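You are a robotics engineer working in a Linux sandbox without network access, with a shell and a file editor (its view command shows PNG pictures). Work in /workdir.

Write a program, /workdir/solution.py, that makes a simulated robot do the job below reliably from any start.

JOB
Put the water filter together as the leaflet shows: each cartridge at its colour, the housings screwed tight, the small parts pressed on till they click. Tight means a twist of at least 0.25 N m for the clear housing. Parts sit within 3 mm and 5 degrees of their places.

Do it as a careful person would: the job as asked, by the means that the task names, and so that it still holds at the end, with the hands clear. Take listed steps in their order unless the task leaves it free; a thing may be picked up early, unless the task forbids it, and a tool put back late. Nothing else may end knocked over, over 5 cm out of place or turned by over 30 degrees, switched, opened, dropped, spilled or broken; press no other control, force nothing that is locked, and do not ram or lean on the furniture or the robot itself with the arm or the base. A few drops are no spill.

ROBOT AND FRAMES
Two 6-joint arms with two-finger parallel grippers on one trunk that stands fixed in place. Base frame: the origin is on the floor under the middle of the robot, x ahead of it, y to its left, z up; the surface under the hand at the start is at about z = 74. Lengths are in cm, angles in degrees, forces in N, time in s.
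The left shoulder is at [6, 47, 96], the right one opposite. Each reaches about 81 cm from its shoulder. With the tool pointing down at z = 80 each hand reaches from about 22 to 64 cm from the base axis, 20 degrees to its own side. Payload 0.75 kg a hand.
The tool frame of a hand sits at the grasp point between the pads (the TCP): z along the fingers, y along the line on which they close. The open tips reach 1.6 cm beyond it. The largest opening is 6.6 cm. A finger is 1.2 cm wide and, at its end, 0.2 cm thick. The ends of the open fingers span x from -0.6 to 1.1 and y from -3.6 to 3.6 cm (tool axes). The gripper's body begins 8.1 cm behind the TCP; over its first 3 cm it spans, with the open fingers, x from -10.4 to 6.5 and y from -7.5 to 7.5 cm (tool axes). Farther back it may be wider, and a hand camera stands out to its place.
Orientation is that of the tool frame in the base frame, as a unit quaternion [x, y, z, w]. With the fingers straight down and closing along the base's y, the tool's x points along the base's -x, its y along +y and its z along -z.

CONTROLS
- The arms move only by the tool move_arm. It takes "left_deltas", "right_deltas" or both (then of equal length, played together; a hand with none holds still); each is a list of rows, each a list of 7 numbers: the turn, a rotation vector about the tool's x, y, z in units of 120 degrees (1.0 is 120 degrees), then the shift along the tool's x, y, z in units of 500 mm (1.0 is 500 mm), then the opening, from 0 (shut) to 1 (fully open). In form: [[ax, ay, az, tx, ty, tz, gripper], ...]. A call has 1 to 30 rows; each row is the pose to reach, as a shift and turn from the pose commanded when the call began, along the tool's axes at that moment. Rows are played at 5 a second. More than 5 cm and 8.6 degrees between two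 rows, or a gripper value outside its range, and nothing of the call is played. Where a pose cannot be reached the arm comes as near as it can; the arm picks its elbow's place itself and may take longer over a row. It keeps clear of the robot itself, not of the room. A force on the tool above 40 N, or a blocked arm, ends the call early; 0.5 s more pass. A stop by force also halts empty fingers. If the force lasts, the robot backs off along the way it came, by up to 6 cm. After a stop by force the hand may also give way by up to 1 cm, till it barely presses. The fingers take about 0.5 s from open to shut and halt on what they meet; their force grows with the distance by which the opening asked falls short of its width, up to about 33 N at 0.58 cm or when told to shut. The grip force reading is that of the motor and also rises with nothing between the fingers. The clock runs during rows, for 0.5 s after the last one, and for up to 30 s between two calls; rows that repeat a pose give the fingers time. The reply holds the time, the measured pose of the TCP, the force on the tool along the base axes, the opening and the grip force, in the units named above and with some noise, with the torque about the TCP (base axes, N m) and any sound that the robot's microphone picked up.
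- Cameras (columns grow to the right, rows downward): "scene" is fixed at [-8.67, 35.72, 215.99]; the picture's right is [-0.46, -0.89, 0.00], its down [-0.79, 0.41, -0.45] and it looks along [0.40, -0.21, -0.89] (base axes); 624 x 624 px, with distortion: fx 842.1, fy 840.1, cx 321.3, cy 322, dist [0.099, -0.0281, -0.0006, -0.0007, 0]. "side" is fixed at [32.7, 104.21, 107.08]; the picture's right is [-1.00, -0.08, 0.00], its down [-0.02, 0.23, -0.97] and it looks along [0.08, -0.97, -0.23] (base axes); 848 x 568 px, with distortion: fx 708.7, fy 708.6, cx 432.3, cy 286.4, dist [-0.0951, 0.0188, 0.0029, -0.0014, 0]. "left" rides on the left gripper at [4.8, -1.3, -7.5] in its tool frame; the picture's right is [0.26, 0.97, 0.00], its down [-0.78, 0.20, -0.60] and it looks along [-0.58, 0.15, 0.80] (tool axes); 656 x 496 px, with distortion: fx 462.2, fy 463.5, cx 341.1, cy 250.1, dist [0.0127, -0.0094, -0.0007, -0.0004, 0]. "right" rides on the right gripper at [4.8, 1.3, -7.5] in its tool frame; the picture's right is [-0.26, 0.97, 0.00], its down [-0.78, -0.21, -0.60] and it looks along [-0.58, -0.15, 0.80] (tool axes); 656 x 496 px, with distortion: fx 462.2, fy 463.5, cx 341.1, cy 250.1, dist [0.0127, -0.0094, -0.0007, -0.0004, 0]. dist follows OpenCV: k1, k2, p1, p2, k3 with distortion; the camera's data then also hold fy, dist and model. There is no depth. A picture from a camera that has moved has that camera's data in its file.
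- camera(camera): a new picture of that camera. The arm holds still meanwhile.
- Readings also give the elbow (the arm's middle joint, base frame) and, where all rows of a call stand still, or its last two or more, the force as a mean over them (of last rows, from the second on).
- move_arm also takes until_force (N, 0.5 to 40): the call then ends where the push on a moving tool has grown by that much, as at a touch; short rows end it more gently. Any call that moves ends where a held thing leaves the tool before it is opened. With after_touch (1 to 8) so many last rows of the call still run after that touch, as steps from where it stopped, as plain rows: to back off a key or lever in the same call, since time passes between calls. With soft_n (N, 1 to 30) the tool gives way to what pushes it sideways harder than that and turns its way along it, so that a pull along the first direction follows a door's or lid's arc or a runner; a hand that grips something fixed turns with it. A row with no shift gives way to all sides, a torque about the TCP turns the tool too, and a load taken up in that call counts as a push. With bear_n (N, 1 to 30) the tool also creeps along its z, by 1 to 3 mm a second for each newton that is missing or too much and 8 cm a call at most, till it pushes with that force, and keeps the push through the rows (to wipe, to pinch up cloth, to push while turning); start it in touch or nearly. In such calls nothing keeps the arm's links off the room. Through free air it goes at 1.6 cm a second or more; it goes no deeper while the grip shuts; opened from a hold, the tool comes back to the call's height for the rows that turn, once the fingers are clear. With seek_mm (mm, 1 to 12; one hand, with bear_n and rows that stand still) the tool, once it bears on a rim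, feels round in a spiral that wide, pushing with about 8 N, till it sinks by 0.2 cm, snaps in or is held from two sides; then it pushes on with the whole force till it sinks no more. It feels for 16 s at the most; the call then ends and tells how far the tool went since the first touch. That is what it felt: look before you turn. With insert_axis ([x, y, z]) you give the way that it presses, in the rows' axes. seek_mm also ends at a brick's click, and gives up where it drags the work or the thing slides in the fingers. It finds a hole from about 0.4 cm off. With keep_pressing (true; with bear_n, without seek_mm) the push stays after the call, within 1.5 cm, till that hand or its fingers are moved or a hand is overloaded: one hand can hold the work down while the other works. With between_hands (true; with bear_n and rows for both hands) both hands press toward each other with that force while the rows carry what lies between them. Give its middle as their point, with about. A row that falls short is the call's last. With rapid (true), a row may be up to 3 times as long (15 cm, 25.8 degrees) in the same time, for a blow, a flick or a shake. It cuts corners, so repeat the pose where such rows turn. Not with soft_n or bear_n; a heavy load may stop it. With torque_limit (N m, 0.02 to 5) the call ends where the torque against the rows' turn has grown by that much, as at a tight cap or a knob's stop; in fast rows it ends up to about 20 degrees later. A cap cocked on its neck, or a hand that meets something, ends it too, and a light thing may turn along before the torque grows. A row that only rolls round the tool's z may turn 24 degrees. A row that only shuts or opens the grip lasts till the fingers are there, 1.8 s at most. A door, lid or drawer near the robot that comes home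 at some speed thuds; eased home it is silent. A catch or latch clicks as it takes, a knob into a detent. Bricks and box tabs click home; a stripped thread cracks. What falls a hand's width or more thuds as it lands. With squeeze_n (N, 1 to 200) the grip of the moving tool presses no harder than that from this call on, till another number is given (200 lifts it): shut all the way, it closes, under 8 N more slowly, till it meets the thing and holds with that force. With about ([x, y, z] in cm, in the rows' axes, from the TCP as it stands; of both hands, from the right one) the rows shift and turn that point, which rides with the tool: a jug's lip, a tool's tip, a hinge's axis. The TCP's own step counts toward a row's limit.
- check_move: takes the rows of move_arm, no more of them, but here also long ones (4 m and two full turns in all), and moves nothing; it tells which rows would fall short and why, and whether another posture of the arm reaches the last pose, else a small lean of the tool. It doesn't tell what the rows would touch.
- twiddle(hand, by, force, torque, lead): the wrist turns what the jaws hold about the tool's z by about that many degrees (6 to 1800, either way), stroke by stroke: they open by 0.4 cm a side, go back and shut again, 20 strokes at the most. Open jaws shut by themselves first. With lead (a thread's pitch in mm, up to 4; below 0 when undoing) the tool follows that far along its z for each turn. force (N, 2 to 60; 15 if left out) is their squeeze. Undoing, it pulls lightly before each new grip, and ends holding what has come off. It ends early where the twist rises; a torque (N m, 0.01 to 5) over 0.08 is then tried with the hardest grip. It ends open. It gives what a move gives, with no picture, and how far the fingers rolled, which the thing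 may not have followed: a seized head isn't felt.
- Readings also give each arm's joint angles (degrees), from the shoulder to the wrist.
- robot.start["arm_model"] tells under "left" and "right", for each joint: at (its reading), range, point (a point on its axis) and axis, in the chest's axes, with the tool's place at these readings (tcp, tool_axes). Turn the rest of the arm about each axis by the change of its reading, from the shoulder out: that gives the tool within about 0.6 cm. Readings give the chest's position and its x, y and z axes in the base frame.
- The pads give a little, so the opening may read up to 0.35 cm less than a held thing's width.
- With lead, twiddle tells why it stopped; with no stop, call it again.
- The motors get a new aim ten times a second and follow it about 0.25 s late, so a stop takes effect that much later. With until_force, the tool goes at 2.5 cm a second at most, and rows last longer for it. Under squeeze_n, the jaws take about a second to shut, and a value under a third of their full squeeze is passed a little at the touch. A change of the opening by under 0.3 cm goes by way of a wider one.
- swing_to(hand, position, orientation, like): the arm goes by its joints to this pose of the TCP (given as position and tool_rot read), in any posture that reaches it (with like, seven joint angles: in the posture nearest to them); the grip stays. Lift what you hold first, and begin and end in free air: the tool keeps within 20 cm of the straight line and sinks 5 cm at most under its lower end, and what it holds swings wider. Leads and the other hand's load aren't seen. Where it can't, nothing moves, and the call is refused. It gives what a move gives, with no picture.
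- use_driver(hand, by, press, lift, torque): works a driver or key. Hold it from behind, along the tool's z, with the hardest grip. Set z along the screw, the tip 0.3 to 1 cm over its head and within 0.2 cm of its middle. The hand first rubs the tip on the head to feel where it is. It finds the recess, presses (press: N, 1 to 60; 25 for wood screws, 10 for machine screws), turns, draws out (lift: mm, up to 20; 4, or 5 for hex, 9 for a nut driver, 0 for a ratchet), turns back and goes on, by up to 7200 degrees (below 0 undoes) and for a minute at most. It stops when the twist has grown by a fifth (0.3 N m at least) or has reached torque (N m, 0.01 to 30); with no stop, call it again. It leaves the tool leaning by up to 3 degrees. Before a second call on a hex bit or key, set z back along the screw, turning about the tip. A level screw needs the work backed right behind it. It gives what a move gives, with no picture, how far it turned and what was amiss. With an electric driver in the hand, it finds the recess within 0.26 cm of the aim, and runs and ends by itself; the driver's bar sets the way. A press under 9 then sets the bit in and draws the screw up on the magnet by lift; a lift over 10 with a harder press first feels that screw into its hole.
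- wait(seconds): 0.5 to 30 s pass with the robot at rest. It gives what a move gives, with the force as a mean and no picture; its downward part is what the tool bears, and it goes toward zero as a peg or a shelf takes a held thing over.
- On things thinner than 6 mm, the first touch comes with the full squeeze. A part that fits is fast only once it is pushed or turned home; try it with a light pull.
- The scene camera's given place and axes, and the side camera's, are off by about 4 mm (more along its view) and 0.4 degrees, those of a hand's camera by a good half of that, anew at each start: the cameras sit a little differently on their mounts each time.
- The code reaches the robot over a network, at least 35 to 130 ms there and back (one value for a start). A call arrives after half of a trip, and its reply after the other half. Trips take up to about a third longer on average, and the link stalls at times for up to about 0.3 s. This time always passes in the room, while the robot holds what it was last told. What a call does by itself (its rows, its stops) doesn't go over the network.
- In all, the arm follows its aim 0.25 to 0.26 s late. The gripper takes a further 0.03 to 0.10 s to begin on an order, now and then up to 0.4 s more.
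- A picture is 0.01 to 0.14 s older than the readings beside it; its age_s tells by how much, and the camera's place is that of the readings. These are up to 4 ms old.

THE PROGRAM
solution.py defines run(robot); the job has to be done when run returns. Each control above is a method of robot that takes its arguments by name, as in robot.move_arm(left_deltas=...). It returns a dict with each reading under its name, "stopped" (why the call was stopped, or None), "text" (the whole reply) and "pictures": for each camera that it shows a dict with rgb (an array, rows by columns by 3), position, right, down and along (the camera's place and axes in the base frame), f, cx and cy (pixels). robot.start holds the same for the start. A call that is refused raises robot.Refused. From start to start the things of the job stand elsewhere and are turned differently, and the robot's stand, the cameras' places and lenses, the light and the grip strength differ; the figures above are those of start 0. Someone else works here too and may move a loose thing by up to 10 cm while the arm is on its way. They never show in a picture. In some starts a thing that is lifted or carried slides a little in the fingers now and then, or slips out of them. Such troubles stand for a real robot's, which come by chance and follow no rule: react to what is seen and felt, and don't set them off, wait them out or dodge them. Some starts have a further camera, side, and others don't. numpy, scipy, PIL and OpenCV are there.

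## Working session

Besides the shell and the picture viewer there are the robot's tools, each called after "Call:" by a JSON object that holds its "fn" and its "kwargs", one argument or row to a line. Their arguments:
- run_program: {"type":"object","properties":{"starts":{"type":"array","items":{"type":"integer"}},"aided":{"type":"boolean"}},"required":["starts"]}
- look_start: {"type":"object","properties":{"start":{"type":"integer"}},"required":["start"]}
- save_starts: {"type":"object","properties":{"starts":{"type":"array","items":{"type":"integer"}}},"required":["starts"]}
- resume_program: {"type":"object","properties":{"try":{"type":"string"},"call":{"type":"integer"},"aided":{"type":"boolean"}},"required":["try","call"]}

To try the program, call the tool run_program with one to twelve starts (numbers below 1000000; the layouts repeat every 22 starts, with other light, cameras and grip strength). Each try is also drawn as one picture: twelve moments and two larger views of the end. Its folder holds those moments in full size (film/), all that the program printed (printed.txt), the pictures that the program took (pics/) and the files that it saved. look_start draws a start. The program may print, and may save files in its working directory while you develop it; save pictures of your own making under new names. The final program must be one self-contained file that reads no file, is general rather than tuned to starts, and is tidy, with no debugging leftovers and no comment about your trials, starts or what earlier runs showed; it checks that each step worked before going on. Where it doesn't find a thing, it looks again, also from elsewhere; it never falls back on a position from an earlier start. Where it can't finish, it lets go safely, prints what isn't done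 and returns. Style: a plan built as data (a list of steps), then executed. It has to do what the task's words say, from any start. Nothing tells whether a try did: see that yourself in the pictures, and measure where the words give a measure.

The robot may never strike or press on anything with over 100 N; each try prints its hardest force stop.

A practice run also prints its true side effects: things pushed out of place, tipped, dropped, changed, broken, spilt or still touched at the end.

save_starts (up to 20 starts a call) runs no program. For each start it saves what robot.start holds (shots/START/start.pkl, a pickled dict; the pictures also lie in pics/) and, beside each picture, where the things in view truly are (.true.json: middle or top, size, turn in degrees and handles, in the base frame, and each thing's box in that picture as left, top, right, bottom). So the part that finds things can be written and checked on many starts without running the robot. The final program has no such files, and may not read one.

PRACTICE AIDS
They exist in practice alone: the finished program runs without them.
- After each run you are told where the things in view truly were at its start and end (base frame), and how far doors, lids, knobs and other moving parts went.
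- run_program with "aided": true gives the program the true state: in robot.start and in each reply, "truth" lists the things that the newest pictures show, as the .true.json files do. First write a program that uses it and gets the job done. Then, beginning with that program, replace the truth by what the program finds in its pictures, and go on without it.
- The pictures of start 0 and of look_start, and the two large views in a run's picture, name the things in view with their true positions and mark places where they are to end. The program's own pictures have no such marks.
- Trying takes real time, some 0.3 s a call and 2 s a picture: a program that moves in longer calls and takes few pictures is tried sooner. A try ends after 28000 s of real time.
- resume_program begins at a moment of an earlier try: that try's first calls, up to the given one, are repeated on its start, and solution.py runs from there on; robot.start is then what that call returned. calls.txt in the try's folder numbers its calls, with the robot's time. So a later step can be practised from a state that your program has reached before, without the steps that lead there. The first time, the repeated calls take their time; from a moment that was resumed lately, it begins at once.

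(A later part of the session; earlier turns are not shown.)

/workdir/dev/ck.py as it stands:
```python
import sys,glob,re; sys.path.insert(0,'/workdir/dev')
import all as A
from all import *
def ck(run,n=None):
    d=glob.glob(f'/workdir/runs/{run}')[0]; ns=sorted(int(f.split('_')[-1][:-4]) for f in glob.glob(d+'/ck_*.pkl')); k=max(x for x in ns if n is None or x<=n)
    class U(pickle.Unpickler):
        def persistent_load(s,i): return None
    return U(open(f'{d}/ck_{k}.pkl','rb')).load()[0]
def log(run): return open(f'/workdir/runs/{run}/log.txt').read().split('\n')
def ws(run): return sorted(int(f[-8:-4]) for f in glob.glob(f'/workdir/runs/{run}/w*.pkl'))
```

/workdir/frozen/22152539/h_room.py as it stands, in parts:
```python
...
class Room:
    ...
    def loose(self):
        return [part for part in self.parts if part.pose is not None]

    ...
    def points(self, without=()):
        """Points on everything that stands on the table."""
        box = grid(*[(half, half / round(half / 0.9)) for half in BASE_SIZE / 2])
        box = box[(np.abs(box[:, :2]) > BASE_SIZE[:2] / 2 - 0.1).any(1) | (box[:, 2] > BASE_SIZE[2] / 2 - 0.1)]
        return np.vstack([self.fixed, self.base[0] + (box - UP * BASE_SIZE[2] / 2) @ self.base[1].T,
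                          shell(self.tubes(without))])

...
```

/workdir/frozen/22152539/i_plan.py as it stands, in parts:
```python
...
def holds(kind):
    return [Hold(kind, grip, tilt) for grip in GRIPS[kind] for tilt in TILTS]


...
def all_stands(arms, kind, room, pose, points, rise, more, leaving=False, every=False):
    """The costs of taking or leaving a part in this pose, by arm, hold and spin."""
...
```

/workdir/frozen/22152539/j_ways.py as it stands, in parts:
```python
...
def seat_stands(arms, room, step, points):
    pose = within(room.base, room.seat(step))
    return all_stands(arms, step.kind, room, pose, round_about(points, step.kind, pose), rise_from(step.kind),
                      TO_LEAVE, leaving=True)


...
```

```bash
cd /workdir && head -40 runs/029_start82/log.txt | cut -c1-200; sed -n 140,165p runs/029_start82/log.txt | cut -c1-200; grep -n "end cap" runs/029_start82/log.txt | head -20 | cut -c1-160
```

```text
  42 survey 0.33 0.80 [58.95 -9.41 77.53] -96.47 ([0.57 0.00 0.13 -1.06 0.61 5.41] [1.86 0.26 -0.24 -4.31 0.01 3.47])
  42 found red seal 0.79 ([62.80 23.78 75.53] [0.00 0.00 1.00] 0.00)
  42 found red seal 0.76 ([53.87 23.60 75.53] [0.00 0.00 1.00] 0.00)
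  42 found red seal 0.54 ([44.95 23.60 75.53] [0.00 0.00 1.00] 0.00)
  42 found orange cartridge 0.85 ([73.13 18.00 73.93] [0.00 0.00 1.00] 0.00)
  42 found black cartridge 0.83 ([63.50 13.27 73.93] [0.00 0.00 1.00] 0.00)
  42 found white cartridge 0.83 ([50.55 15.55 73.93] [0.00 0.00 1.00] 0.00)
  42 found clear housing 0.71 ([50.38 -37.67 73.93] [0.00 0.00 1.00] 0.00)
  42 found clear housing 0.70 ([64.03 -36.62 73.93] [0.00 0.00 1.00] 0.00)
  42 found clear housing 0.52 ([39.70 -22.60 73.93] [0.00 0.00 1.00] 0.00)
  42 found blue end cap 0.69 ([54.58 31.65 73.93] [0.00 0.00 1.00] 0.00)
  42 found blue end cap 0.48 ([33.40 -6.85 73.93] [0.00 0.00 1.00] 0.00)
  42 found blue end cap 0.44 ([33.75 16.60 73.93] [0.00 0.00 1.00] 0.00)
  42 found yellow drain cap 0.37 ([68.75 -48.50 73.93] [0.00 0.00 1.00] 0.00)
  42 found green elbow 0.45 ([42.68 -34.17 73.93] [0.00 0.00 1.00] -75.00)
  42 found black knob 0.71 ([42.68 15.90 73.93] [0.00 0.00 1.00] 0.00)
  42 found chrome spout 0.19 ([27.45 -36.25 73.93] [0.00 0.00 1.00] 180.00)
== checkpoint 42 t=56.4 real=105 ('seal', 'red', (-12.0, 2.5), 0) mem=322 cpu=10
  42 too far 1.81 0.00 left (-15.00 -4.60) 34 [-1.88 0.68 0.00]
  42 pick white cartridge [50.55 15.55 73.93] left 5.20 26 320 0.09 False
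  44 locate white cartridge [0.18 -0.07 -0.03] [-0.00 -0.00 0.00] 0.78 0.86 1.00
  48 locate white cartridge [0.02 0.00 0.01] [0.00 -0.00 0.00] 0.76 0.75 0.85
  50 at grasp [0.12 -0.03 -0.08] [-0.20 -0.27 -0.13] [-2.30 1.80 1.80]
  51 closed 3.82 3.90 [-0.02 0.07 -0.15] [0.13 0.12 -0.22]
  55 in hand [0.50 -0.02 1.08] [0.38 0.87 -0.20] 0.67 2
  55 next stop 0.09 [27.50 26.50 73.93] False
  58 in hand [0.00 0.00 0.00] [-0.00 -0.00 0.00] 0.69 1
  61 set down [0.24 0.02 0.00] [-1.10 0.40 5.10]
  64 too far 1.81 0.00 left (-15.00 -4.60) 34 [-1.88 0.68 0.00]
  68 base [0.03 0.02 0.01] -0.03 0.76
  75 pull 0.30 [0.02 0.05 -0.04] [-1.15 0.20 1.24] 0.62 [13.80 -6.90 0.00] 0.98
  76 pull 0.90 [0.14 0.39 -0.03] [-1.84 -0.47 2.33] 1.81 [12.60 -4.70 1.30] 0.98
  83 base [-0.04 -0.54 0.00] -0.23 0.77
  83 early ()
== checkpoint 83 t=127.8 real=209 ('seal', 'red', (-12.0, 2.5), 0) mem=322 cpu=17
  83 pick red seal [62.80 23.78 75.53] left 0.19 41 280 0.56 True
  85 locate red seal [0.03 -0.00 -0.03] [0.00 0.00 0.00] 0.86 0.82 1.00
  89 locate red seal [-0.01 -0.00 0.03] [-0.00 0.00 0.00] 0.79 0.69 1.00
  91 at grasp [-0.05 0.05 -0.05] [-0.36 0.07 0.09] [-4.40 0.10 1.70]
  92 closed 5.72 5.86 [-0.10 0.06 -0.07] [-0.26 0.04 -0.06]
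 321 in hand [-0.06 0.00 0.11] [0.00 0.00 -0.00] 0.63 1
 321 next stop 5.15 [29.00 5.50 73.93] False
 325 in hand [0.01 -0.00 -0.01] [0.00 0.00 -0.00] 0.65 1
 328 set down [0.20 -0.19 0.05] [1.00 -1.80 6.60]
 331 pick orange cartridge [29.20 5.31 73.93] right 5.20 26 210 0.01 True
 334 locate orange cartridge [-0.16 -0.14 -0.05] [0.00 -0.00 0.00] 0.84 0.78 1.00
 338 locate orange cartridge [0.02 0.02 0.03] [-0.00 0.00 0.00] 0.77 0.80 0.79
 340 at grasp [-0.01 0.01 -0.01] [0.07 -0.09 -0.08] [-2.00 -3.20 1.30]
 341 closed 3.78 3.90 [-0.13 -0.12 -0.05] [-0.04 0.12 -0.16]
 343 in hand [-0.15 -0.02 0.07] [-0.15 0.51 0.07] 0.74 1
 343 next stop 0.00 [60.15 -14.17 77.61] True
   [344 t=561.4] stopped in row 13 (right hand): the held thing left the tool; the commanded pose is now the measured one
 344 TROUBLE the arm was stopped
 350     weak blue end cap 0.00
 350 found orange cartridge 0.73 ([37.17 -0.59 75.88] [-0.97 -0.26 0.00] -165.00)
 350 found blue end cap 0.00 None
 350 pick orange cartridge [37.17 -0.59 75.88] right 5.20 -50 170 5.74 True
 354 locate orange cartridge [-0.13 -0.26 -0.01] [-2.17 -0.35 -1.89] 0.66 0.76 1.00
 358 locate orange cartridge [0.04 -0.03 0.07] [3.16 1.35 0.13] 0.61 0.62 0.95
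 360 at grasp [0.02 0.09 -0.06] [-0.15 -0.17 -0.15] [-1.00 -2.50 2.30]
 361 closed 3.82 3.90 [-0.02 0.03 -0.04] [-0.34 -0.30 0.02]
 363 in hand [-0.16 -0.01 0.21] [-0.05 -1.40 -0.06] 0.62 1
 363 next stop 0.26 [60.15 -14.17 77.61] True
 367 in hand [0.04 -0.01 -0.02] [0.08 0.73 0.10] 0.70 1
 373 offer [0.00 0.00 0.00] [0.17 0.08 0.84] 1.50 [-0.40 -0.10 0.20]
 375 press 6 [-0.15 0.10 -0.19] [2.90 -1.70 11.30] 
11:  42 found blue end cap 0.69 ([54.58 31.65 73.93] [0.00 0.00 1.00] 0.00)
12:  42 found blue end cap 0.48 ([33.40 -6.85 73.93] [0.00 0.00 1.00] 0.00)
13:  42 found blue end cap 0.44 ([33.75 16.60 73.93] [0.00 0.00 1.00] 0.00)
153: 350     weak blue end cap 0.00
155: 350 found blue end cap 0.00 None
170:== checkpoint 383 t=625.6 real=982 ('end cap', 'blue', (-12.0, 2.5), 0) mem=322 cpu=66
171: 383 pick blue end cap [33.75 16.60 73.93] left 1.95 41 200 0.56 True
173: 390 locate blue end cap [-0.03 -0.17 -0.01] [0.00 0.00 0.00] 0.71 0.72 1.00
174: 394 locate blue end cap [-0.04 -0.03 0.08] [0.00 -0.00 -0.00] 0.70 0.79 1.00
185: 418 seated blue end cap [-0.03 -0.06 -0.01] [0.08 0.07 0.00] 0.89 0.75
186:== checkpoint 418 t=681.9 real=1071 ('end cap', 'blue', (-3.5, 2.5), 0) mem=322 cpu=71
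187: 418 pick blue end cap [54.58 31.65 73.93] left 1.95 55 50 3.75 True
188: 420 locate blue end cap [0.25 0.09 -0.02] [-0.00 0.00 0.00] 0.69 0.74 1.00
189: 424 locate blue end cap [-0.01 0.01 0.04] [-0.00 0.00 -0.00] 0.78 0.61 1.00
196: 438 found blue end cap 0.71 ([51.01 16.41 75.98] [0.21 0.78 -0.59] -105.00)
197: 438 found blue end cap 0.00 None
198: 438 pick blue end cap [51.01 16.41 75.98] left 1.00 125 0 17.76 False
199: 442 locate blue end cap [0.05 -0.06 0.02] [0.31 -0.40 -6.69] 0.74 0.81 1.00
200: 446 locate blue end cap [-0.03 0.02 0.07] [-0.54 -1.95 1.45] 0.63 0.66 1.00
207: 462 pick blue end cap [31.24 -4.79 75.98] right 1.95 90 20 5.77 True
```

View /workdir/runs/029_start82/film.png

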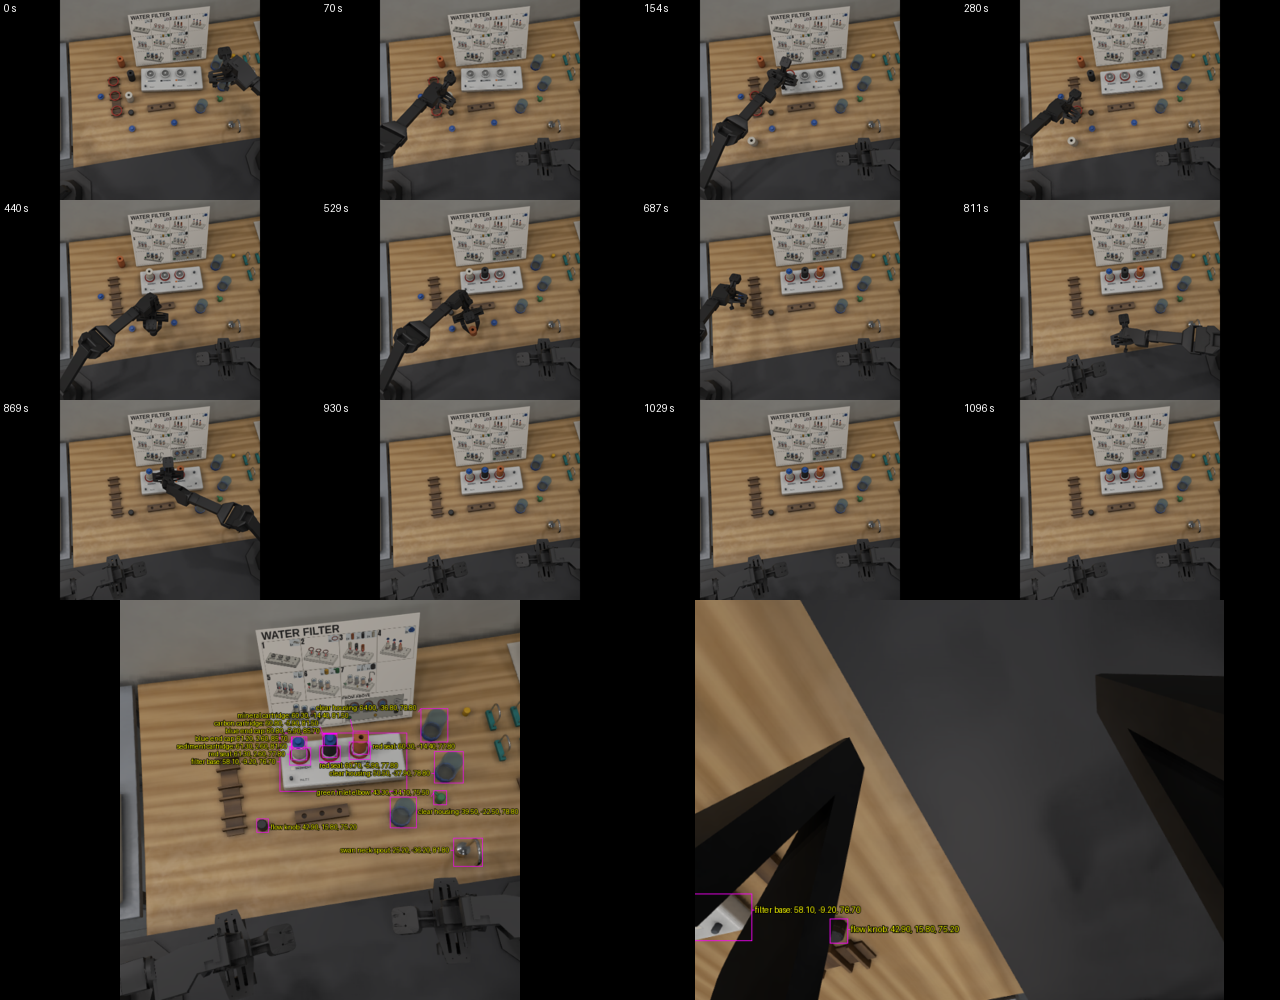

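```bash
cd /workdir && sed -n 1,22p runs/029_start71/log.txt | cut -c1-160 | grep -v found; awk '/checkpoint.*elbow/{f=1} f' runs/029_start71/log.txt | cut -c1-200 | head -14; echo; grep -n "too far\|early\|pull" runs/029_start77/log.txt | cut -c1-150; awk '/checkpoint.*knob/{f=1} f' runs/029_start77/log.txt | cut -c1-200 | head -70
```

```text
  42 survey 0.36 0.78 [61.67 11.84 78.04] 90.86 ([0.41 -0.42 -0.12 -0.57 0.39 1.54] [0.00 -0.60 0.11 0.45 -1.01 3.51])
== checkpoint 42 t=52.0 real=94 ('seal', 'red', (-12.0, 2.5), 0) mem=322 cpu=10
  42 early ()
== checkpoint 42 t=52.0 real=97 ('seal', 'red', (-12.0, 2.5), 0) mem=322 cpu=13
  42 pick red seal [54.95 47.23 76.04] left 0.19 41 250 0.56 True
  46 base [-0.11 -0.04 -0.01] -0.10 0.64
== checkpoint 810 t=1340.9 real=2532 ('elbow', 'green', (-15.0, -4.6), 180) mem=322 cpu=103
== checkpoint 810 t=1340.9 real=2532 ('elbow', 'green', (-15.0, -4.6), 180) mem=322 cpu=103
 810 pick green elbow [44.62 5.42 74.44] left 1.80 0 0 inf True
 810 TROUBLE no hand can bring the green elbow there
 816 found green elbow 0.00 None
 835 found green elbow 0.62 ([44.60 5.42 74.44] [0.00 0.00 1.00] 90.00)
 835 TROUBLE the green elbow had to be sought
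 840 pick green elbow [44.60 5.42 74.44] left 1.80 0 0 inf True
 840 TROUBLE no hand can bring the green elbow there
 845 found green elbow 0.00 None
 863 found green elbow 0.62 ([44.60 5.58 74.44] [0.00 0.00 1.00] 90.00)
 863 TROUBLE the green elbow had to be sought
 868 pick green elbow [44.60 5.58 74.44] left 1.80 0 0 inf True
 868 TROUBLE no hand can bring the green elbow there

19:  44 too far 2.66 0.00 left (0.80 -4.80) 26 [-0.52 2.95 0.00]
29:  65 too far 2.66 0.00 left (0.80 -4.80) 26 [-0.52 2.95 0.00]
39:  86 too far 2.66 0.00 left (0.80 -4.80) 26 [-0.52 2.95 0.00]
53: 112 too far 2.66 0.00 left (0.80 -4.80) 26 [-0.52 2.95 0.00]
55: 124 pull 0.30 [0.02 0.00 0.03] [-0.99 0.22 0.24] 0.07 [6.50 -16.50 -0.10] 0.82
56: 125 pull 0.90 [0.06 0.01 0.04] [-1.91 0.16 0.57] 0.65 [3.60 -18.40 0.70] 0.82
58: 126 pull 1.50 [0.08 0.01 0.00] [-2.58 -0.10 0.60] 1.45 [-2.20 2.40 -2.40] 0.82
60: 127 pull 2.10 [0.18 0.03 0.01] [-3.09 0.62 0.97] 2.32 [-3.00 0.90 -0.80] 0.83
62: 128 pull 2.70 [0.17 0.03 0.02] [-3.52 0.07 1.07] 3.22 [-1.80 1.50 -1.20] 0.85
69: 135 early ()
== checkpoint 1012 t=1628.3 real=2858 ('knob', 'black', (13.5, -4.0), 0) mem=326 cpu=119
== checkpoint 1012 t=1628.3 real=2858 ('knob', 'black', (13.5, -4.0), 0) mem=326 cpu=119
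1012 pick black knob [41.80 1.55 76.85] left 1.50 0 0 inf False
1012 TROUBLE no hand can bring the black knob there
   [1013 t=1630.9] stops so far: 3
   [1014 t=1631.6] stops so far: 3
   [1015 t=1633.0] stops so far: 3
   [1016 t=1637.4] stops so far: 3
1017 found black knob 0.32 ([56.64 -51.33 75.84] [-0.97 -0.26 0.00] -165.00)
1017 pick black knob [56.64 -51.33 75.84] left 1.50 0 0 inf False
1017 TROUBLE no hand can bring the black knob there
   [1018 t=1640.9] stops so far: 3
   [1019 t=1641.7] stops so far: 3
   [1020 t=1643.0] stops so far: 3
   [1021 t=1644.2] stops so far: 3
1022 found black knob 0.31 ([56.64 -47.83 75.84] [-0.97 -0.26 0.00] -165.00)
1022 pick black knob [56.64 -47.83 75.84] left 1.50 0 0 inf False
1022 TROUBLE no hand can bring the black knob there
   [1023 t=1647.8] stops so far: 3
   [1024 t=1648.6] stops so far: 3
   [1025 t=1649.9] stops so far: 3
   [1026 t=1651.1] stops so far: 3
1027 found black knob 0.31 ([53.33 -55.07 75.84] [0.87 0.50 0.00] 30.00)
1027 pick black knob [53.33 -55.07 75.84] left 1.50 0 0 inf False
1027 TROUBLE no hand can bring the black knob there
   [1028 t=1655.0] stops so far: 3
   [1029 t=1655.7] stops so far: 3
   [1030 t=1657.3] stops so far: 3
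   [1031 t=1658.5] stops so far: 3
1032 found black knob 0.26 ([57.55 -52.51 75.84] [-0.00 -1.00 0.00] -90.00)
1032 pick black knob [57.55 -52.51 75.84] left 1.50 0 0 inf False
1032 TROUBLE no hand can bring the black knob there
   [1033 t=1661.9] stops so far: 3
   [1034 t=1662.7] stops so far: 3
   [1035 t=1664.0] stops so far: 3
   [1036 t=1665.2] stops so far: 3
1037 found black knob 0.25 ([57.90 -48.67 75.84] [-0.00 -1.00 0.00] -90.00)
1037 pick black knob [57.90 -48.67 75.84] left 1.50 0 0 inf False
1037 TROUBLE no hand can bring the black knob there
   [1038 t=1668.6] stops so far: 3
   [1039 t=1669.4] stops so far: 3
   [1040 t=1671.0] stops so far: 3
   [1041 t=1672.1] stops so far: 3
1042 found black knob 0.23 ([61.08 -48.36 75.84] [0.26 -0.97 0.00] -75.00)
1042 pick black knob [61.08 -48.36 75.84] left 1.50 0 0 inf False
1042 TROUBLE no hand can bring the black knob there
   [1043 t=1675.5] stops so far: 3
   [1044 t=1676.3] stops so far: 3
   [1045 t=1677.7] stops so far: 3
   [1046 t=1678.8] stops so far: 3
1047 found black knob 0.21 ([48.45 -32.21 75.84] [-0.00 -1.00 0.00] -90.00)
1047 pick black knob [48.45 -32.21 75.84] right 1.50 125 10 11.51 False
   [1048 t=1683.7] stops so far: 3
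   [1050 t=1686.7] stops so far: 3
1051 any slant 0.42
1051 locate black knob [1.00 -0.08 -0.49] [-0.20 -0.01 3.22] 0.42 0.02 1.00
1051 TROUBLE the black knob is not where it was
   [1052 t=1693.6] stops so far: 3
   [1053 t=1694.3] stops so far: 3
   [1054 t=1695.9] stops so far: 3
   [1055 t=1700.9] stops so far: 3
== end t=1700.9 real=2949
```

View /workdir/runs/029_start71/film.png

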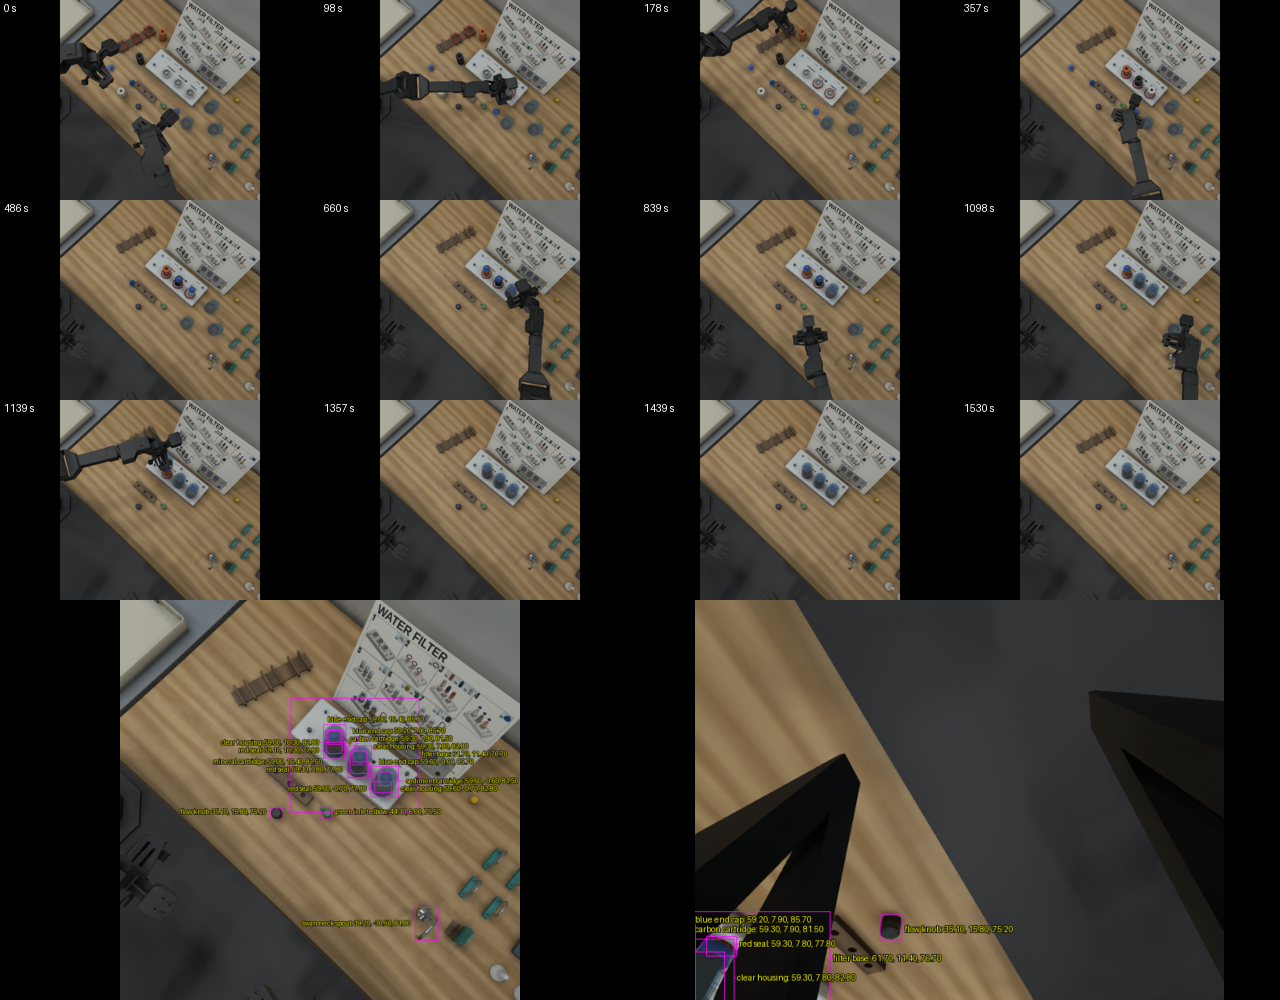

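```bash
cd /workdir && sed -n 19,66p runs/029_start77/log.txt | cut -c1-170; grep -n "knob" runs/029_start77/log.txt | head; cat > /tmp/e1.py <<'E'
from ck import *
f=ck('029_start71',810); room=f.room; arms=f.arms
part=[p for p in room.loose() if p.kind=='elbow'][0]; step=Step('elbow','green',POSTS['elbow'],180)
pts=room.points([part])
s=seat_stands(arms,room,step,pts); print('seat',s.min(),[(arms[i].hand,holds('elbow')[j].height,holds('elbow')[j].tilt,SPINS[k],round(s[i,j,k],1),round(holds('elbow')[j].cost[k],1)) for i,j,k in zip(*np.nonzero(np.isfinite(s)))])
t=all_stands(arms,'elbow',room,part.pose,pts,LIFT,TO_PICK); print('pick',t.min(),np.isfinite(t).sum())
print([(h.height,h.tilt,''.join('.' if c==np.inf else str(min(9,int(c))) for c in h.cost)) for h in holds('elbow')][2:6])
E
dev/py /tmp/e1.py
```

```text
  44 too far 2.66 0.00 left (0.80 -4.80) 26 [-0.52 2.95 0.00]
  44 pick orange cartridge [69.10 39.17 74.38] left 5.20 34 330 0.30 False
  46 locate orange cartridge [-0.13 -0.01 -0.02] [-0.00 -0.00 0.00] 0.80 0.92 1.00
  50 locate orange cartridge [0.08 0.01 -0.02] [-0.00 -0.00 -0.00] 0.75 0.78 0.85
  53 at grasp [-0.08 0.03 -0.04] [0.08 0.14 0.00] [-5.10 0.40 1.40]
  54 closed 3.80 3.90 [-0.05 0.08 -0.04] [0.08 -0.02 0.10]
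  56 in hand [-0.00 0.00 -0.04] [-0.00 0.00 0.00] 0.72 1
  56 next stop 0.10 [27.50 10.00 74.38] False
  59 in hand [-0.00 0.00 0.00] [0.00 0.00 -0.00] 0.76 1
  62 set down [0.36 0.09 -0.23] [0.90 -1.10 3.60]
  65 too far 2.66 0.00 left (0.80 -4.80) 26 [-0.52 2.95 0.00]
  65 pick black cartridge [57.55 38.30 74.38] left 5.20 26 10 0.17 False
  67 locate black cartridge [0.04 -0.07 -0.08] [-0.00 -0.00 0.00] 0.77 0.88 1.00
  71 locate black cartridge [-0.02 0.01 -0.02] [-0.00 -0.00 0.00] 0.73 0.80 0.82
  73 at grasp [-0.01 -0.05 -0.00] [0.19 -0.11 0.14] [-2.90 0.90 1.10]
  74 closed 3.81 3.90 [-0.15 -0.07 -0.02] [0.28 -0.06 -0.21]
  76 in hand [-0.09 0.00 0.04] [0.00 0.00 -0.00] 0.62 1
  76 next stop 0.11 [33.50 43.00 74.38] False
  79 in hand [0.01 -0.00 -0.00] [0.00 0.00 -0.00] 0.63 1
  83 set down [0.06 0.07 -0.14] [0.60 0.00 -1.10]
  86 too far 2.66 0.00 left (0.80 -4.80) 26 [-0.52 2.95 0.00]
  86 pick yellow drain cap [54.93 9.25 74.38] left 1.30 26 340 0.25 False
  88 locate yellow drain cap [-0.10 -0.02 0.01] [0.00 -0.00 -0.00] 0.61 0.70 1.00
  92 locate yellow drain cap [-0.02 -0.01 0.06] [-0.00 -0.00 -0.00] 0.63 0.72 1.00
  94 at grasp [0.12 0.02 0.03] [0.07 -0.19 -0.10] [-3.30 2.40 1.70]
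  95 closed 1.89 1.94 [0.05 0.04 0.03] [0.17 -0.09 -0.10]
  97 in hand [-0.09 -0.00 0.06] [0.00 -0.00 -0.00] 0.52 1
  97 next stop 0.25 [27.50 25.00 74.38] False
  99     weak black knob 0.00
  99 TROUBLE something has been moved
 103 found black knob 0.86 ([41.80 1.55 76.85] [0.00 0.00 -1.00] 180.00)
 103 next stop 0.25 [27.50 25.00 74.38] False
 106 in hand [-0.00 -0.02 -0.00] [0.70 -1.44 -0.34] 0.65 1
 109 set down [0.03 -0.06 -0.14] [0.10 0.00 3.80]
 112 too far 2.66 0.00 left (0.80 -4.80) 26 [-0.52 2.95 0.00]
 116 base [-0.05 0.02 0.03] -0.19 0.71
 124 pull 0.30 [0.02 0.00 0.03] [-0.99 0.22 0.24] 0.07 [6.50 -16.50 -0.10] 0.82
 125 pull 0.90 [0.06 0.01 0.04] [-1.91 0.16 0.57] 0.65 [3.60 -18.40 0.70] 0.82
   [126 t=192.5] stops so far: 1 | stopped in row 2 (left hand): the arm was blocked; the commanded pose is now the measured one
 126 pull 1.50 [0.08 0.01 0.00] [-2.58 -0.10 0.60] 1.45 [-2.20 2.40 -2.40] 0.82
   [127 t=194.1] stops so far: 2 | stopped in row 4 (left hand): the arm was blocked; the commanded pose is now the measured one
 127 pull 2.10 [0.18 0.03 0.01] [-3.09 0.62 0.97] 2.32 [-3.00 0.90 -0.80] 0.83
   [128 t=195.6] stops so far: 3 | stopped in row 4 (left hand): the arm was blocked; the commanded pose is now the measured one
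 128 pull 2.70 [0.17 0.03 0.02] [-3.52 0.07 1.07] 3.22 [-1.80 1.50 -1.20] 0.85
   [129 t=196.6] stops so far: 3
   [130 t=197.6] stops so far: 3
   [131 t=199.3] stops so far: 3
   [132 t=201.4] stops so far: 3
16:  44 found black knob 0.70 ([49.68 7.33 74.38] [0.00 0.00 1.00] 0.00)
47:  99     weak black knob 0.00
49: 103 found black knob 0.86 ([41.80 1.55 76.85] [0.00 0.00 -1.00] 180.00)
1096:== checkpoint 1012 t=1628.3 real=2858 ('knob', 'black', (13.5, -4.0), 0) mem=326 cpu=119
1097:== checkpoint 1012 t=1628.3 real=2858 ('knob', 'black', (13.5, -4.0), 0) mem=326 cpu=119
1098:1012 pick black knob [41.80 1.55 76.85] left 1.50 0 0 inf False
1099:1012 TROUBLE no hand can bring the black knob there
1104:1017 found black knob 0.32 ([56.64 -51.33 75.84] [-0.97 -0.26 0.00] -165.00)
1105:1017 pick black knob [56.64 -51.33 75.84] left 1.50 0 0 inf False
1106:1017 TROUBLE no hand can bring the black knob there
seat 4.2396680331682735 [('right', 2.3, 61, np.int64(140), np.float64(4.2), np.float64(inf))]
pick 4.0266058279013706e-05 467
[(1.8, 18, '00002..........1000001..........2000'), (1.8, 26, '00001..........1000001..........1000'), (1.8, 34, '00001...........000002..........1000'), (1.8, 41, '00002...........00000...........1000')]
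```

```bash
cd /workdir && for s in 67; do echo "#### $s"; grep -B5 -A3 "TROUBLE" runs/029_start$s/log.txt | cut -c1-170; done
```

```text
#### 67
  48 base [-0.01 0.01 0.01] 0.11 0.44
  50 locate red seal [-0.12 0.03 -0.06] [0.00 0.00 -0.00] 0.82 0.83 1.00
  54 locate red seal [0.01 -0.01 -0.04] [-0.00 -0.00 -0.00] 0.70 0.73 1.00
  58 at grasp [0.15 -0.01 0.03] [-0.14 -0.28 -0.18] [1.80 -0.40 -3.10]
  59 closed 3.89 5.86 [0.15 0.13 -0.04] [-0.18 -0.19 0.08]
  59 TROUBLE the fingers did not close well on the red seal
  64     weak red seal 0.04
  64 found red seal 0.88 ([51.95 31.30 74.27] [0.00 0.00 1.00] 0.00)
  64 pick red seal [57.88 36.57 75.87] left 0.19 34 90 0.49 True
--
 169 at grasp [-0.06 0.12 -0.08] [0.79 -0.07 0.21] [0.80 -1.10 0.80]
 170 closed 5.71 5.86 [-0.06 0.11 -0.06] [0.78 -0.09 0.19]
 174 in hand [-0.36 0.06 -0.52] [-9.72 -14.39 2.25] 0.76 2
 174 next stop 8.01 [39.50 -3.50 74.27] False
   [175 t=283.1] heard: thud | stopped in row 27 (left hand): the held thing left the tool; the commanded pose is now the measured one
 175 TROUBLE the arm was stopped
 181 found red seal 0.93 ([40.75 -1.95 74.27] [0.00 0.00 1.00] 0.00)
 181 pick red seal [40.75 -1.95 74.27] left 0.19 26 290 3.04 True
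 183 locate red seal [-0.04 0.15 -0.08] [0.00 0.00 -0.00] 0.78 0.91 1.00
--
 565 at grasp [0.09 0.01 -0.01] [-0.58 -0.18 -0.48] [-2.40 -0.80 1.60]
 566 closed 5.50 5.56 [0.07 0.02 -0.00] [-0.43 -0.06 -0.60]
 568 in hand [0.02 -0.01 0.01] [-0.00 -0.00 0.00] 0.53 1
 568 next stop 0.00 [59.28 -6.29 79.28] True
   [569 t=887.5] stopped in row 8 (right hand): the held thing left the tool; the commanded pose is now the measured one
 569 TROUBLE the arm was stopped
 575 found clear housing 0.77 ([53.35 -29.25 74.27] [0.00 0.00 1.00] 0.00)
 575 pick clear housing [53.35 -29.25 74.27] right 7.20 34 130 0.60 True
 577 locate clear housing [-0.35 0.28 -0.04] [-0.00 -0.00 0.00] 0.73 0.73 1.00
--
== checkpoint 701 t=1138.1 real=2144 ('housing', 'clear', (-12.0, 2.5), 0) mem=328 cpu=105
 701 pick clear housing [76.10 -31.87 74.27] right 7.20 48 30 6.24 False
 705 locate clear housing [0.01 0.07 -0.00] [-0.00 0.00 0.00] 0.69 0.69 1.00
 706     weak chrome spout 0.54
 709 locate clear housing [-0.01 -0.00 0.00] [-0.00 0.00 -0.00] 0.52 0.06 0.61
 709 TROUBLE the clear housing is not where it was
 714 found clear housing 0.79 ([75.05 -28.90 74.27] [0.00 0.00 1.00] 0.00)
 714 pick clear housing [75.05 -28.90 74.27] right 7.20 41 10 6.06 False
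 716 locate clear housing [-0.06 -0.14 -0.01] [-0.00 0.00 -0.00] 0.68 0.62 1.00
--
1102 press 12 [-0.39 -0.12 -0.15] [8.20 4.10 14.80] 
1103 press 16 [-0.40 -0.10 -0.22] [13.80 6.40 21.10] 
1104 in hand [-0.11 -0.04 0.12] [0.00 0.00 0.00] 0.44 1
1104 home? [-0.24 -0.16 -0.20] [0.04 -0.08 1.00]
1107 in hand [0.04 0.05 -0.14] [0.00 -0.00 -0.00] 0.45 1
1107 TROUBLE the chrome spout does not go on
1111 next stop 7.56 [35.00 -6.50 74.27] False
1114 in hand [-0.06 -0.03 0.04] [-0.00 0.00 -0.00] 0.39 1
1117 set down [0.16 -0.33 -0.20] [-4.20 -1.80 5.60]
1120 pick chrome spout [35.16 -6.83 74.27] right 5.40 34 80 2.64 True
1124 base [-0.36 -0.17 0.12] -1.65 0.52
1128 any slant 0.22
1128 locate chrome spout [-0.07 -7.66 13.44] [17.28 125.31 80.78] 0.22 0.55 0.74
1128 TROUBLE the chrome spout is not where it was
1133 found chrome spout 0.60 ([24.65 -7.55 74.27] [0.00 0.00 1.00] 90.00)
1133 pick chrome spout [24.65 -7.55 74.27] right 5.40 41 80 2.65 True
1137 any slant 0.32
```

```bash
cd /workdir && awk '/checkpoint.*elbow/{f=1} f' runs/029_start68/log.txt | cut -c1-150 | grep -v "stops so far" | awk '/checkpoint.*knob/{exit} 1' | grep -v "locate\|closed" | head -150
```

```text
== checkpoint 807 t=1403.5 real=2598 ('elbow', 'green', (-15.0, -4.6), 180) mem=327 cpu=107
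== checkpoint 807 t=1403.5 real=2598 ('elbow', 'green', (-15.0, -4.6), 180) mem=327 cpu=107
 807 pick green elbow [43.53 -7.72 74.06] right 1.80 26 10 10.90 False
 821 at grasp [-0.07 0.05 -0.09] [-0.09 0.03 -0.07] [-1.60 -2.20 1.00]
 824 in hand [-0.01 -0.00 0.00] [-0.08 0.00 -0.16] 0.57 1
 824 next stop 10.78 [35.00 -15.50 74.06] False
 828 in hand [0.00 -0.00 0.01] [0.24 -0.00 0.48] 0.59 1
 831 set down [0.28 -0.15 0.00] [0.30 1.10 1.40]
 834 pick green elbow [35.28 -15.65 74.06] right 2.30 55 150 5.71 True
 838 base [0.15 -0.17 -0.16] 0.09 0.66
 849 at grasp [0.11 0.10 0.08] [-0.14 -0.43 -0.01] [-0.70 -0.80 0.40]
 852 in hand [-0.02 0.03 0.03] [-0.47 -0.71 0.52] 0.71 1
 852 next stop 1.00 [65.86 -6.55 77.58] True
 856 in hand [0.01 0.00 -0.01] [0.56 0.01 0.41] 0.61 1
 862 offer [0.00 0.00 0.00] [0.01 0.01 0.73] 1.10 [-1.90 -0.30 1.10]
   [864 t=1502.7] heard: snap
 864 press 4 [-0.00 0.01 0.11] [8.90 7.10 6.70] snap
   [865 t=1504.3] heard: pop
 871 base [-0.02 0.02 -0.01] 0.08 0.62
 871 seated green elbow [-0.00 0.05 0.08] [-0.00 0.00 1.17] 0.77 0.65
 871 TROUBLE the green elbow sits amiss
 876 pick green elbow [65.80 -6.53 77.66] right 2.30 55 150 9.46 True
 887 at grasp [-0.02 0.11 0.01] [0.01 0.15 -0.06] [-5.60 -2.10 1.50]
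   [888 t=1539.5] heard: snap
 890 in hand [-0.06 -0.01 0.24] [-0.12 -2.62 -0.52] 0.61 1
 890 next stop 1.05 [65.86 -6.52 77.57] True
   [891 t=1542.6] heard: pop
 893 in hand [0.04 -0.01 -0.05] [1.41 -0.01 1.08] 0.61 1
 899 offer [0.00 0.00 0.00] [0.23 0.12 1.29] 1.10 [-3.00 -1.70 4.70]
 902 in hand [-0.04 -0.02 0.08] [0.36 -0.00 0.28] 0.61 1
 908 offer [0.08 0.00 0.00] [0.34 -0.02 1.29] 1.10 [-6.10 -3.20 5.90]
 911 in hand [0.00 0.01 0.01] [-0.34 0.00 -0.26] 0.63 1
 915 offer [-0.07 0.07 0.00] [0.14 0.20 1.25] 1.10 [-2.30 -1.80 5.20]
 918 in hand [0.00 0.00 -0.01] [-0.07 0.00 -0.06] 0.63 1
 924 offer [0.01 -0.12 0.00] [0.32 -0.01 1.26] 1.10 [-6.50 -3.60 6.60]
 927 in hand [0.00 0.01 -0.00] [-0.21 0.00 -0.16] 0.61 1
 933 offer [0.08 0.11 0.00] [0.17 0.37 1.27] 1.10 [-6.50 -2.90 7.30]
 936 in hand [-0.00 -0.00 -0.02] [0.19 -0.00 0.15] 0.62 1
 941 offer [-0.15 -0.03 0.00] [0.14 0.15 1.28] 1.10 [-5.20 -2.30 6.60]
 944 in hand [-0.01 0.01 0.02] [-0.22 0.00 -0.17] 0.63 1
 950 offer [0.14 -0.09 0.00] [0.41 0.06 1.29] 1.10 [-0.40 -0.70 4.50]
 953 in hand [0.00 0.00 -0.00] [-0.05 0.00 -0.04] 0.61 1
 959 offer [-0.05 0.18 0.00] [0.27 0.39 1.27] 1.10 [-2.80 -2.50 4.40]
 962 in hand [0.00 -0.00 -0.01] [0.12 -0.00 0.09] 0.62 1
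 967 offer [-0.10 -0.18 0.00] [0.12 -0.03 1.28] 1.10 [-4.10 -2.30 7.00]
 970 in hand [-0.00 0.01 0.01] [-0.25 0.00 -0.20] 0.60 1
 976 offer [0.21 0.08 0.00] [0.48 0.17 1.26] 1.10 [-4.10 -1.10 6.00]
 979 in hand [0.00 0.00 -0.01] [-0.01 0.00 -0.01] 0.61 1
 985 offer [-0.23 0.09 0.00] [-0.15 0.31 1.26] 1.10 [-4.50 -3.00 6.80]
 988 in hand [0.01 0.00 -0.01] [0.00 0.00 0.00] 0.62 1
 994 offer [0.11 -0.24 0.00] [0.32 -0.15 1.25] 1.10 [-4.20 -2.20 5.50]
 997 in hand [-0.00 -0.00 -0.01] [0.24 -0.00 0.19] 0.60 1
1003 offer [0.08 0.27 0.00] [0.27 0.52 1.28] 1.10 [-1.70 -1.00 4.20]
1006 in hand [-0.00 0.00 0.03] [-0.31 0.00 -0.24] 0.62 1
1012 offer [-0.26 -0.15 0.00] [-0.14 0.11 1.26] 1.10 [-4.10 -2.10 6.50]
1015 in hand [-0.00 -0.00 0.01] [-0.05 0.00 -0.04] 0.57 1
1015 TROUBLE the green elbow does not go on
1019 next stop 13.09 [41.00 -14.00 74.06] False
1022 in hand [0.01 0.02 -0.03] [-0.93 0.00 -0.71] 0.64 1
1025 set down [0.08 -0.08 -0.05] [0.90 0.30 7.80]
1028 pick green elbow [41.08 -14.08 74.06] right 2.30 55 150 9.88 True
1032 base [-0.27 -0.11 0.02] -0.95 0.62
1045 at grasp [-0.00 0.03 -0.01] [0.02 0.06 0.10] [1.00 0.20 0.00]
1048 in hand [0.05 0.02 0.01] [0.39 -0.00 0.27] 0.67 1
1048 next stop 0.37 [65.34 -6.72 77.59] True
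1051 in hand [0.03 0.01 -0.06] [1.27 -0.00 0.89] 0.66 1
1055 offer [0.00 0.00 0.00] [0.05 0.18 1.28] 1.10 [-5.30 -2.70 5.50]
1058 in hand [-0.01 -0.00 0.02] [0.12 -0.00 0.08] 0.64 1
1063 offer [0.08 0.00 0.00] [0.41 0.15 1.26] 1.10 [-5.10 -2.80 4.50]
1066 in hand [-0.01 -0.01 0.02] [0.01 -0.00 0.01] 0.68 1
1071 offer [-0.07 0.07 0.00] [0.16 0.21 1.13] 1.10 [-4.60 -5.00 4.10]
1074 in hand [0.13 0.03 -0.16] [-0.32 4.59 1.72] 0.70 1
1074 next stop 0.43 [65.34 -6.72 77.59] True
1077 in hand [-0.04 -0.00 0.07] [-0.43 -0.01 -0.25] 0.66 1
1080 offer [0.00 0.00 0.00] [-0.01 -0.01 0.26] 1.10 [-5.10 -2.00 0.90]
   [1081 t=1778.7] heard: snap
1082 press 4 [0.01 0.00 0.05] [3.10 2.10 9.70] snap
   [1085 t=1784.4] heard: pop
1089 base [0.01 -0.00 -0.01] -0.03 0.59
1089 seated green elbow [-0.04 0.09 0.09] [0.00 0.00 0.23] 0.71 0.63
1089 TROUBLE the green elbow sits amiss
1094 pick green elbow [65.25 -6.78 77.67] right 2.30 48 150 9.49 True
1105 at grasp [-0.08 -0.03 -0.01] [-0.25 0.13 -0.20] [-4.70 -1.70 1.50]
   [1106 t=1820.2] heard: snap
   [1107 t=1821.8] heard: pop
1108 in hand [-0.06 0.02 0.14] [0.45 -0.74 1.68] 0.63 1
1108 next stop 1.86 [65.34 -6.73 77.58] True
1111 in hand [-0.01 -0.00 0.02] [0.01 0.00 0.01] 0.57 1
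1117 offer [0.00 0.00 0.00] [0.15 0.28 1.02] 1.10 [-10.60 -6.20 6.50]
1120 in hand [0.17 0.04 -0.24] [-1.31 6.74 -0.14] 0.65 1
1120 next stop 0.34 [65.34 -6.73 77.58] True
1123 in hand [0.00 0.02 -0.01] [-0.48 -0.02 -0.34] 0.63 1
1127 offer [0.00 0.00 0.00] [0.27 0.11 1.27] 1.10 [-4.20 -1.90 6.00]
1130 in hand [0.00 -0.00 -0.00] [0.02 0.00 0.02] 0.60 1
1136 offer [0.08 0.00 0.00] [0.24 0.22 1.26] 1.10 [-4.90 -2.50 4.20]
1139 in hand [0.00 -0.00 -0.01] [0.30 0.01 0.22] 0.65 1
1145 offer [-0.07 0.07 0.00] [-0.11 -0.00 0.48] 1.10 [-6.30 -3.80 2.00]
   [1147 t=1865.2] heard: snap
1147 press 4 [-0.11 -0.03 0.07] [0.40 -0.90 11.60] snap
1154 base [-0.04 -0.02 -0.01] -0.23 0.60
1154 seated green elbow [-0.04 0.08 0.09] [0.00 0.00 1.19] 0.73 0.62
== checkpoint 1154 t=1878.0 real=3412 ('drain cap', 'yellow', (0.8, -4.8), 0) mem=327 cpu=146
1154 too far 11.47 0.00 left (13.50 -4.00) 34 [-1.04 5.91 0.00]
1159 base [-0.20 0.14 0.18] -0.53 0.59
1166 pull 0.30 [0.14 0.02 0.16] [-1.30 0.15 0.60] 0.22 [9.10 -16.20 -1.90] 0.65
1167 pull 0.90 [0.38 0.07 0.12] [-1.84 0.46 1.44] 0.52 [-2.00 0.10 -2.60] 0.65
1168 pull 1.50 [0.48 0.08 0.12] [-2.54 0.49 1.90] 0.81 [-4.30 1.90 0.50] 0.66
1169 pull 2.10 [0.63 0.11 0.11] [-2.91 0.88 2.52] 1.25 [-3.70 0.70 -1.50] 0.66
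1170 pull 2.70 [0.79 0.14 0.12] [-3.01 0.81 3.11] 1.64 [-3.60 2.90 -0.40] 0.66
1171 pull 3.30 [0.90 0.16 0.11] [-3.13 0.97 3.83] 2.02 [-3.60 1.30 0.00] 0.70
1172 pull 3.90 [0.96 0.17 0.14] [-2.75 0.96 3.71] 2.09 [-3.80 1.10 0.40] 0.66
1173 pull 4.50 [1.10 0.19 0.12] [-2.79 0.91 4.25] 2.43 [-2.70 1.10 0.00] 0.66
1174 pull 5.10 [1.36 0.24 0.12] [-3.02 1.02 4.36] 3.08 [-6.80 2.60 1.80] 0.70
1175 pull 5.70 [1.45 0.26 0.10] [-2.86 0.92 4.33] 3.24 [-3.70 0.90 0.50] 0.67
1176 pull 6.30 [1.56 0.27 0.11] [-3.07 0.99 5.27] 3.59 [-3.30 1.40 0.10] 0.67
1177 pull 6.90 [1.61 0.28 0.12] [-2.77 1.09 5.27] 3.80 [-1.60 0.80 -2.00] 0.70
1178 pull 7.50 [1.73 0.31 0.13] [-3.19 0.87 5.50] 4.20 [-3.80 1.00 -0.10] 0.70
1179 pull 8.10 [1.84 0.32 0.13] [-2.80 0.90 5.89] 4.54 [-3.00 1.80 0.60] 0.70
1180 pull 8.70 [2.00 0.35 0.11] [-2.63 0.90 6.00] 4.88 [-4.00 0.20 -0.80] 0.70
1181 pull 9.30 [2.04 0.36 0.12] [-2.83 0.97 6.30] 5.04 [-3.10 0.80 0.40] 0.70
1182 pull 9.90 [2.12 0.37 0.10] [-2.73 0.79 6.49] 5.30 [-5.40 2.50 1.10] 0.69
1189 base [-1.34 -0.33 0.12] 2.90 0.57
1189 too far 8.59 0.37 left (13.50 -4.00) 26 [1.04 5.91 0.00]
1198 pull 0.30 [0.11 -0.02 0.19] [-1.72 0.21 1.05] 0.16 [1.50 -14.80 0.40] 0.71
1199 pull 0.90 [0.16 -0.03 0.12] [-2.82 0.67 2.08] 0.27 [-2.20 0.80 -3.20] 0.72
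1200 pull 1.50 [0.22 -0.04 0.11] [-3.29 1.18 2.78] 0.35 [-2.40 0.90 0.00] 0.72
1201 pull 2.10 [0.25 -0.04 0.10] [-3.48 1.35 3.61] 0.40 [-2.50 1.10 -0.20] 0.73
1202 pull 2.70 [0.27 -0.05 0.11] [-3.48 1.34 3.59] 0.43 [-1.70 0.70 -1.80] 0.69
1203 pull 3.30 [0.32 -0.06 0.12] [-3.85 1.38 4.52] 0.56 [-2.60 1.50 -0.60] 0.69
1204 pull 3.90 [0.39 -0.07 0.12] [-3.51 1.50 4.84] 0.66 [0.30 0.70 -3.80] 0.69
1205 pull 4.50 [0.46 -0.08 0.09] [-3.68 0.84 5.07] 0.87 [-2.20 -0.10 -1.60] 0.68
1206 pull 5.10 [0.56 -0.10 0.11] [-3.52 1.65 5.83] 0.93 [-1.50 0.30 -2.30] 0.69
1207 pull 5.70 [0.53 -0.09 0.13] [-3.92 1.33 6.55] 0.94 [-3.40 0.20 3.00] 0.69
1208 pull 6.30 [0.58 -0.10 0.11] [-3.55 1.75 6.74] 0.96 [2.00 -2.10 -5.10] 0.69
1209 pull 6.90 [0.56 -0.10 0.12] [-3.43 1.17 7.16] 1.08 [-4.80 1.50 3.60] 0.68
1210 pull 7.50 [0.61 -0.11 0.12] [-2.88 1.42 7.49] 1.09 [0.60 -0.50 -2.70] 0.68
1211 pull 8.10 [0.62 -0.11 0.11] [-3.34 1.20 7.97] 1.18 [-4.30 0.90 1.80] 0.68
1212 pull 8.70 [0.63 -0.11 0.11] [-3.05 1.13 8.04] 1.22 [-3.40 0.80 3.30] 0.68
1213 pull 9.30 [0.63 -0.11 0.13] [-2.97 1.16 8.26] 1.23 [-3.10 0.40 2.90] 0.68
1214 pull 9.90 [0.64 -0.11 0.13] [-2.91 0.78 8.49] 1.24 [-3.90 1.50 2.20] 0.68
1221 base [-0.20 0.17 0.03] 0.81 0.58
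1221 too far 8.51 1.47 left (13.50 -4.00) 26 [1.04 5.91 0.00]
1232 pull 0.30 [0.21 -0.04 0.25] [-1.67 0.28 1.07] 0.21 [-1.90 -13.60 7.10] 0.65
1233 pull 0.90 [0.24 -0.04 0.16] [-2.32 0.68 2.18] 0.19 [-3.30 1.30 0.50] 0.66
1234 pull 1.50 [0.29 -0.05 0.14] [-3.35 1.15 3.31] 0.42 [-4.20 2.10 -0.90] 0.72
1235 pull 2.10 [0.29 -0.05 0.14] [-3.54 1.23 4.07] 0.46 [-4.10 0.70 0.80] 0.72
1236 pull 2.70 [0.30 -0.05 0.13] [-3.68 1.26 4.43] 0.48 [-3.50 0.30 0.40] 0.72
1237 pull 3.30 [0.30 -0.05 0.15] [-3.85 1.52 5.14] 0.50 [-3.20 1.50 5.10] 0.72
1238 pull 3.90 [0.40 -0.07 0.15] [-3.81 1.33 5.30] 0.62 [-2.00 0.80 -0.40] 0.72
1239 pull 4.50 [0.41 -0.07 0.14] [-3.84 1.55 6.10] 0.72 [0.40 -1.30 1.20] 0.72
```

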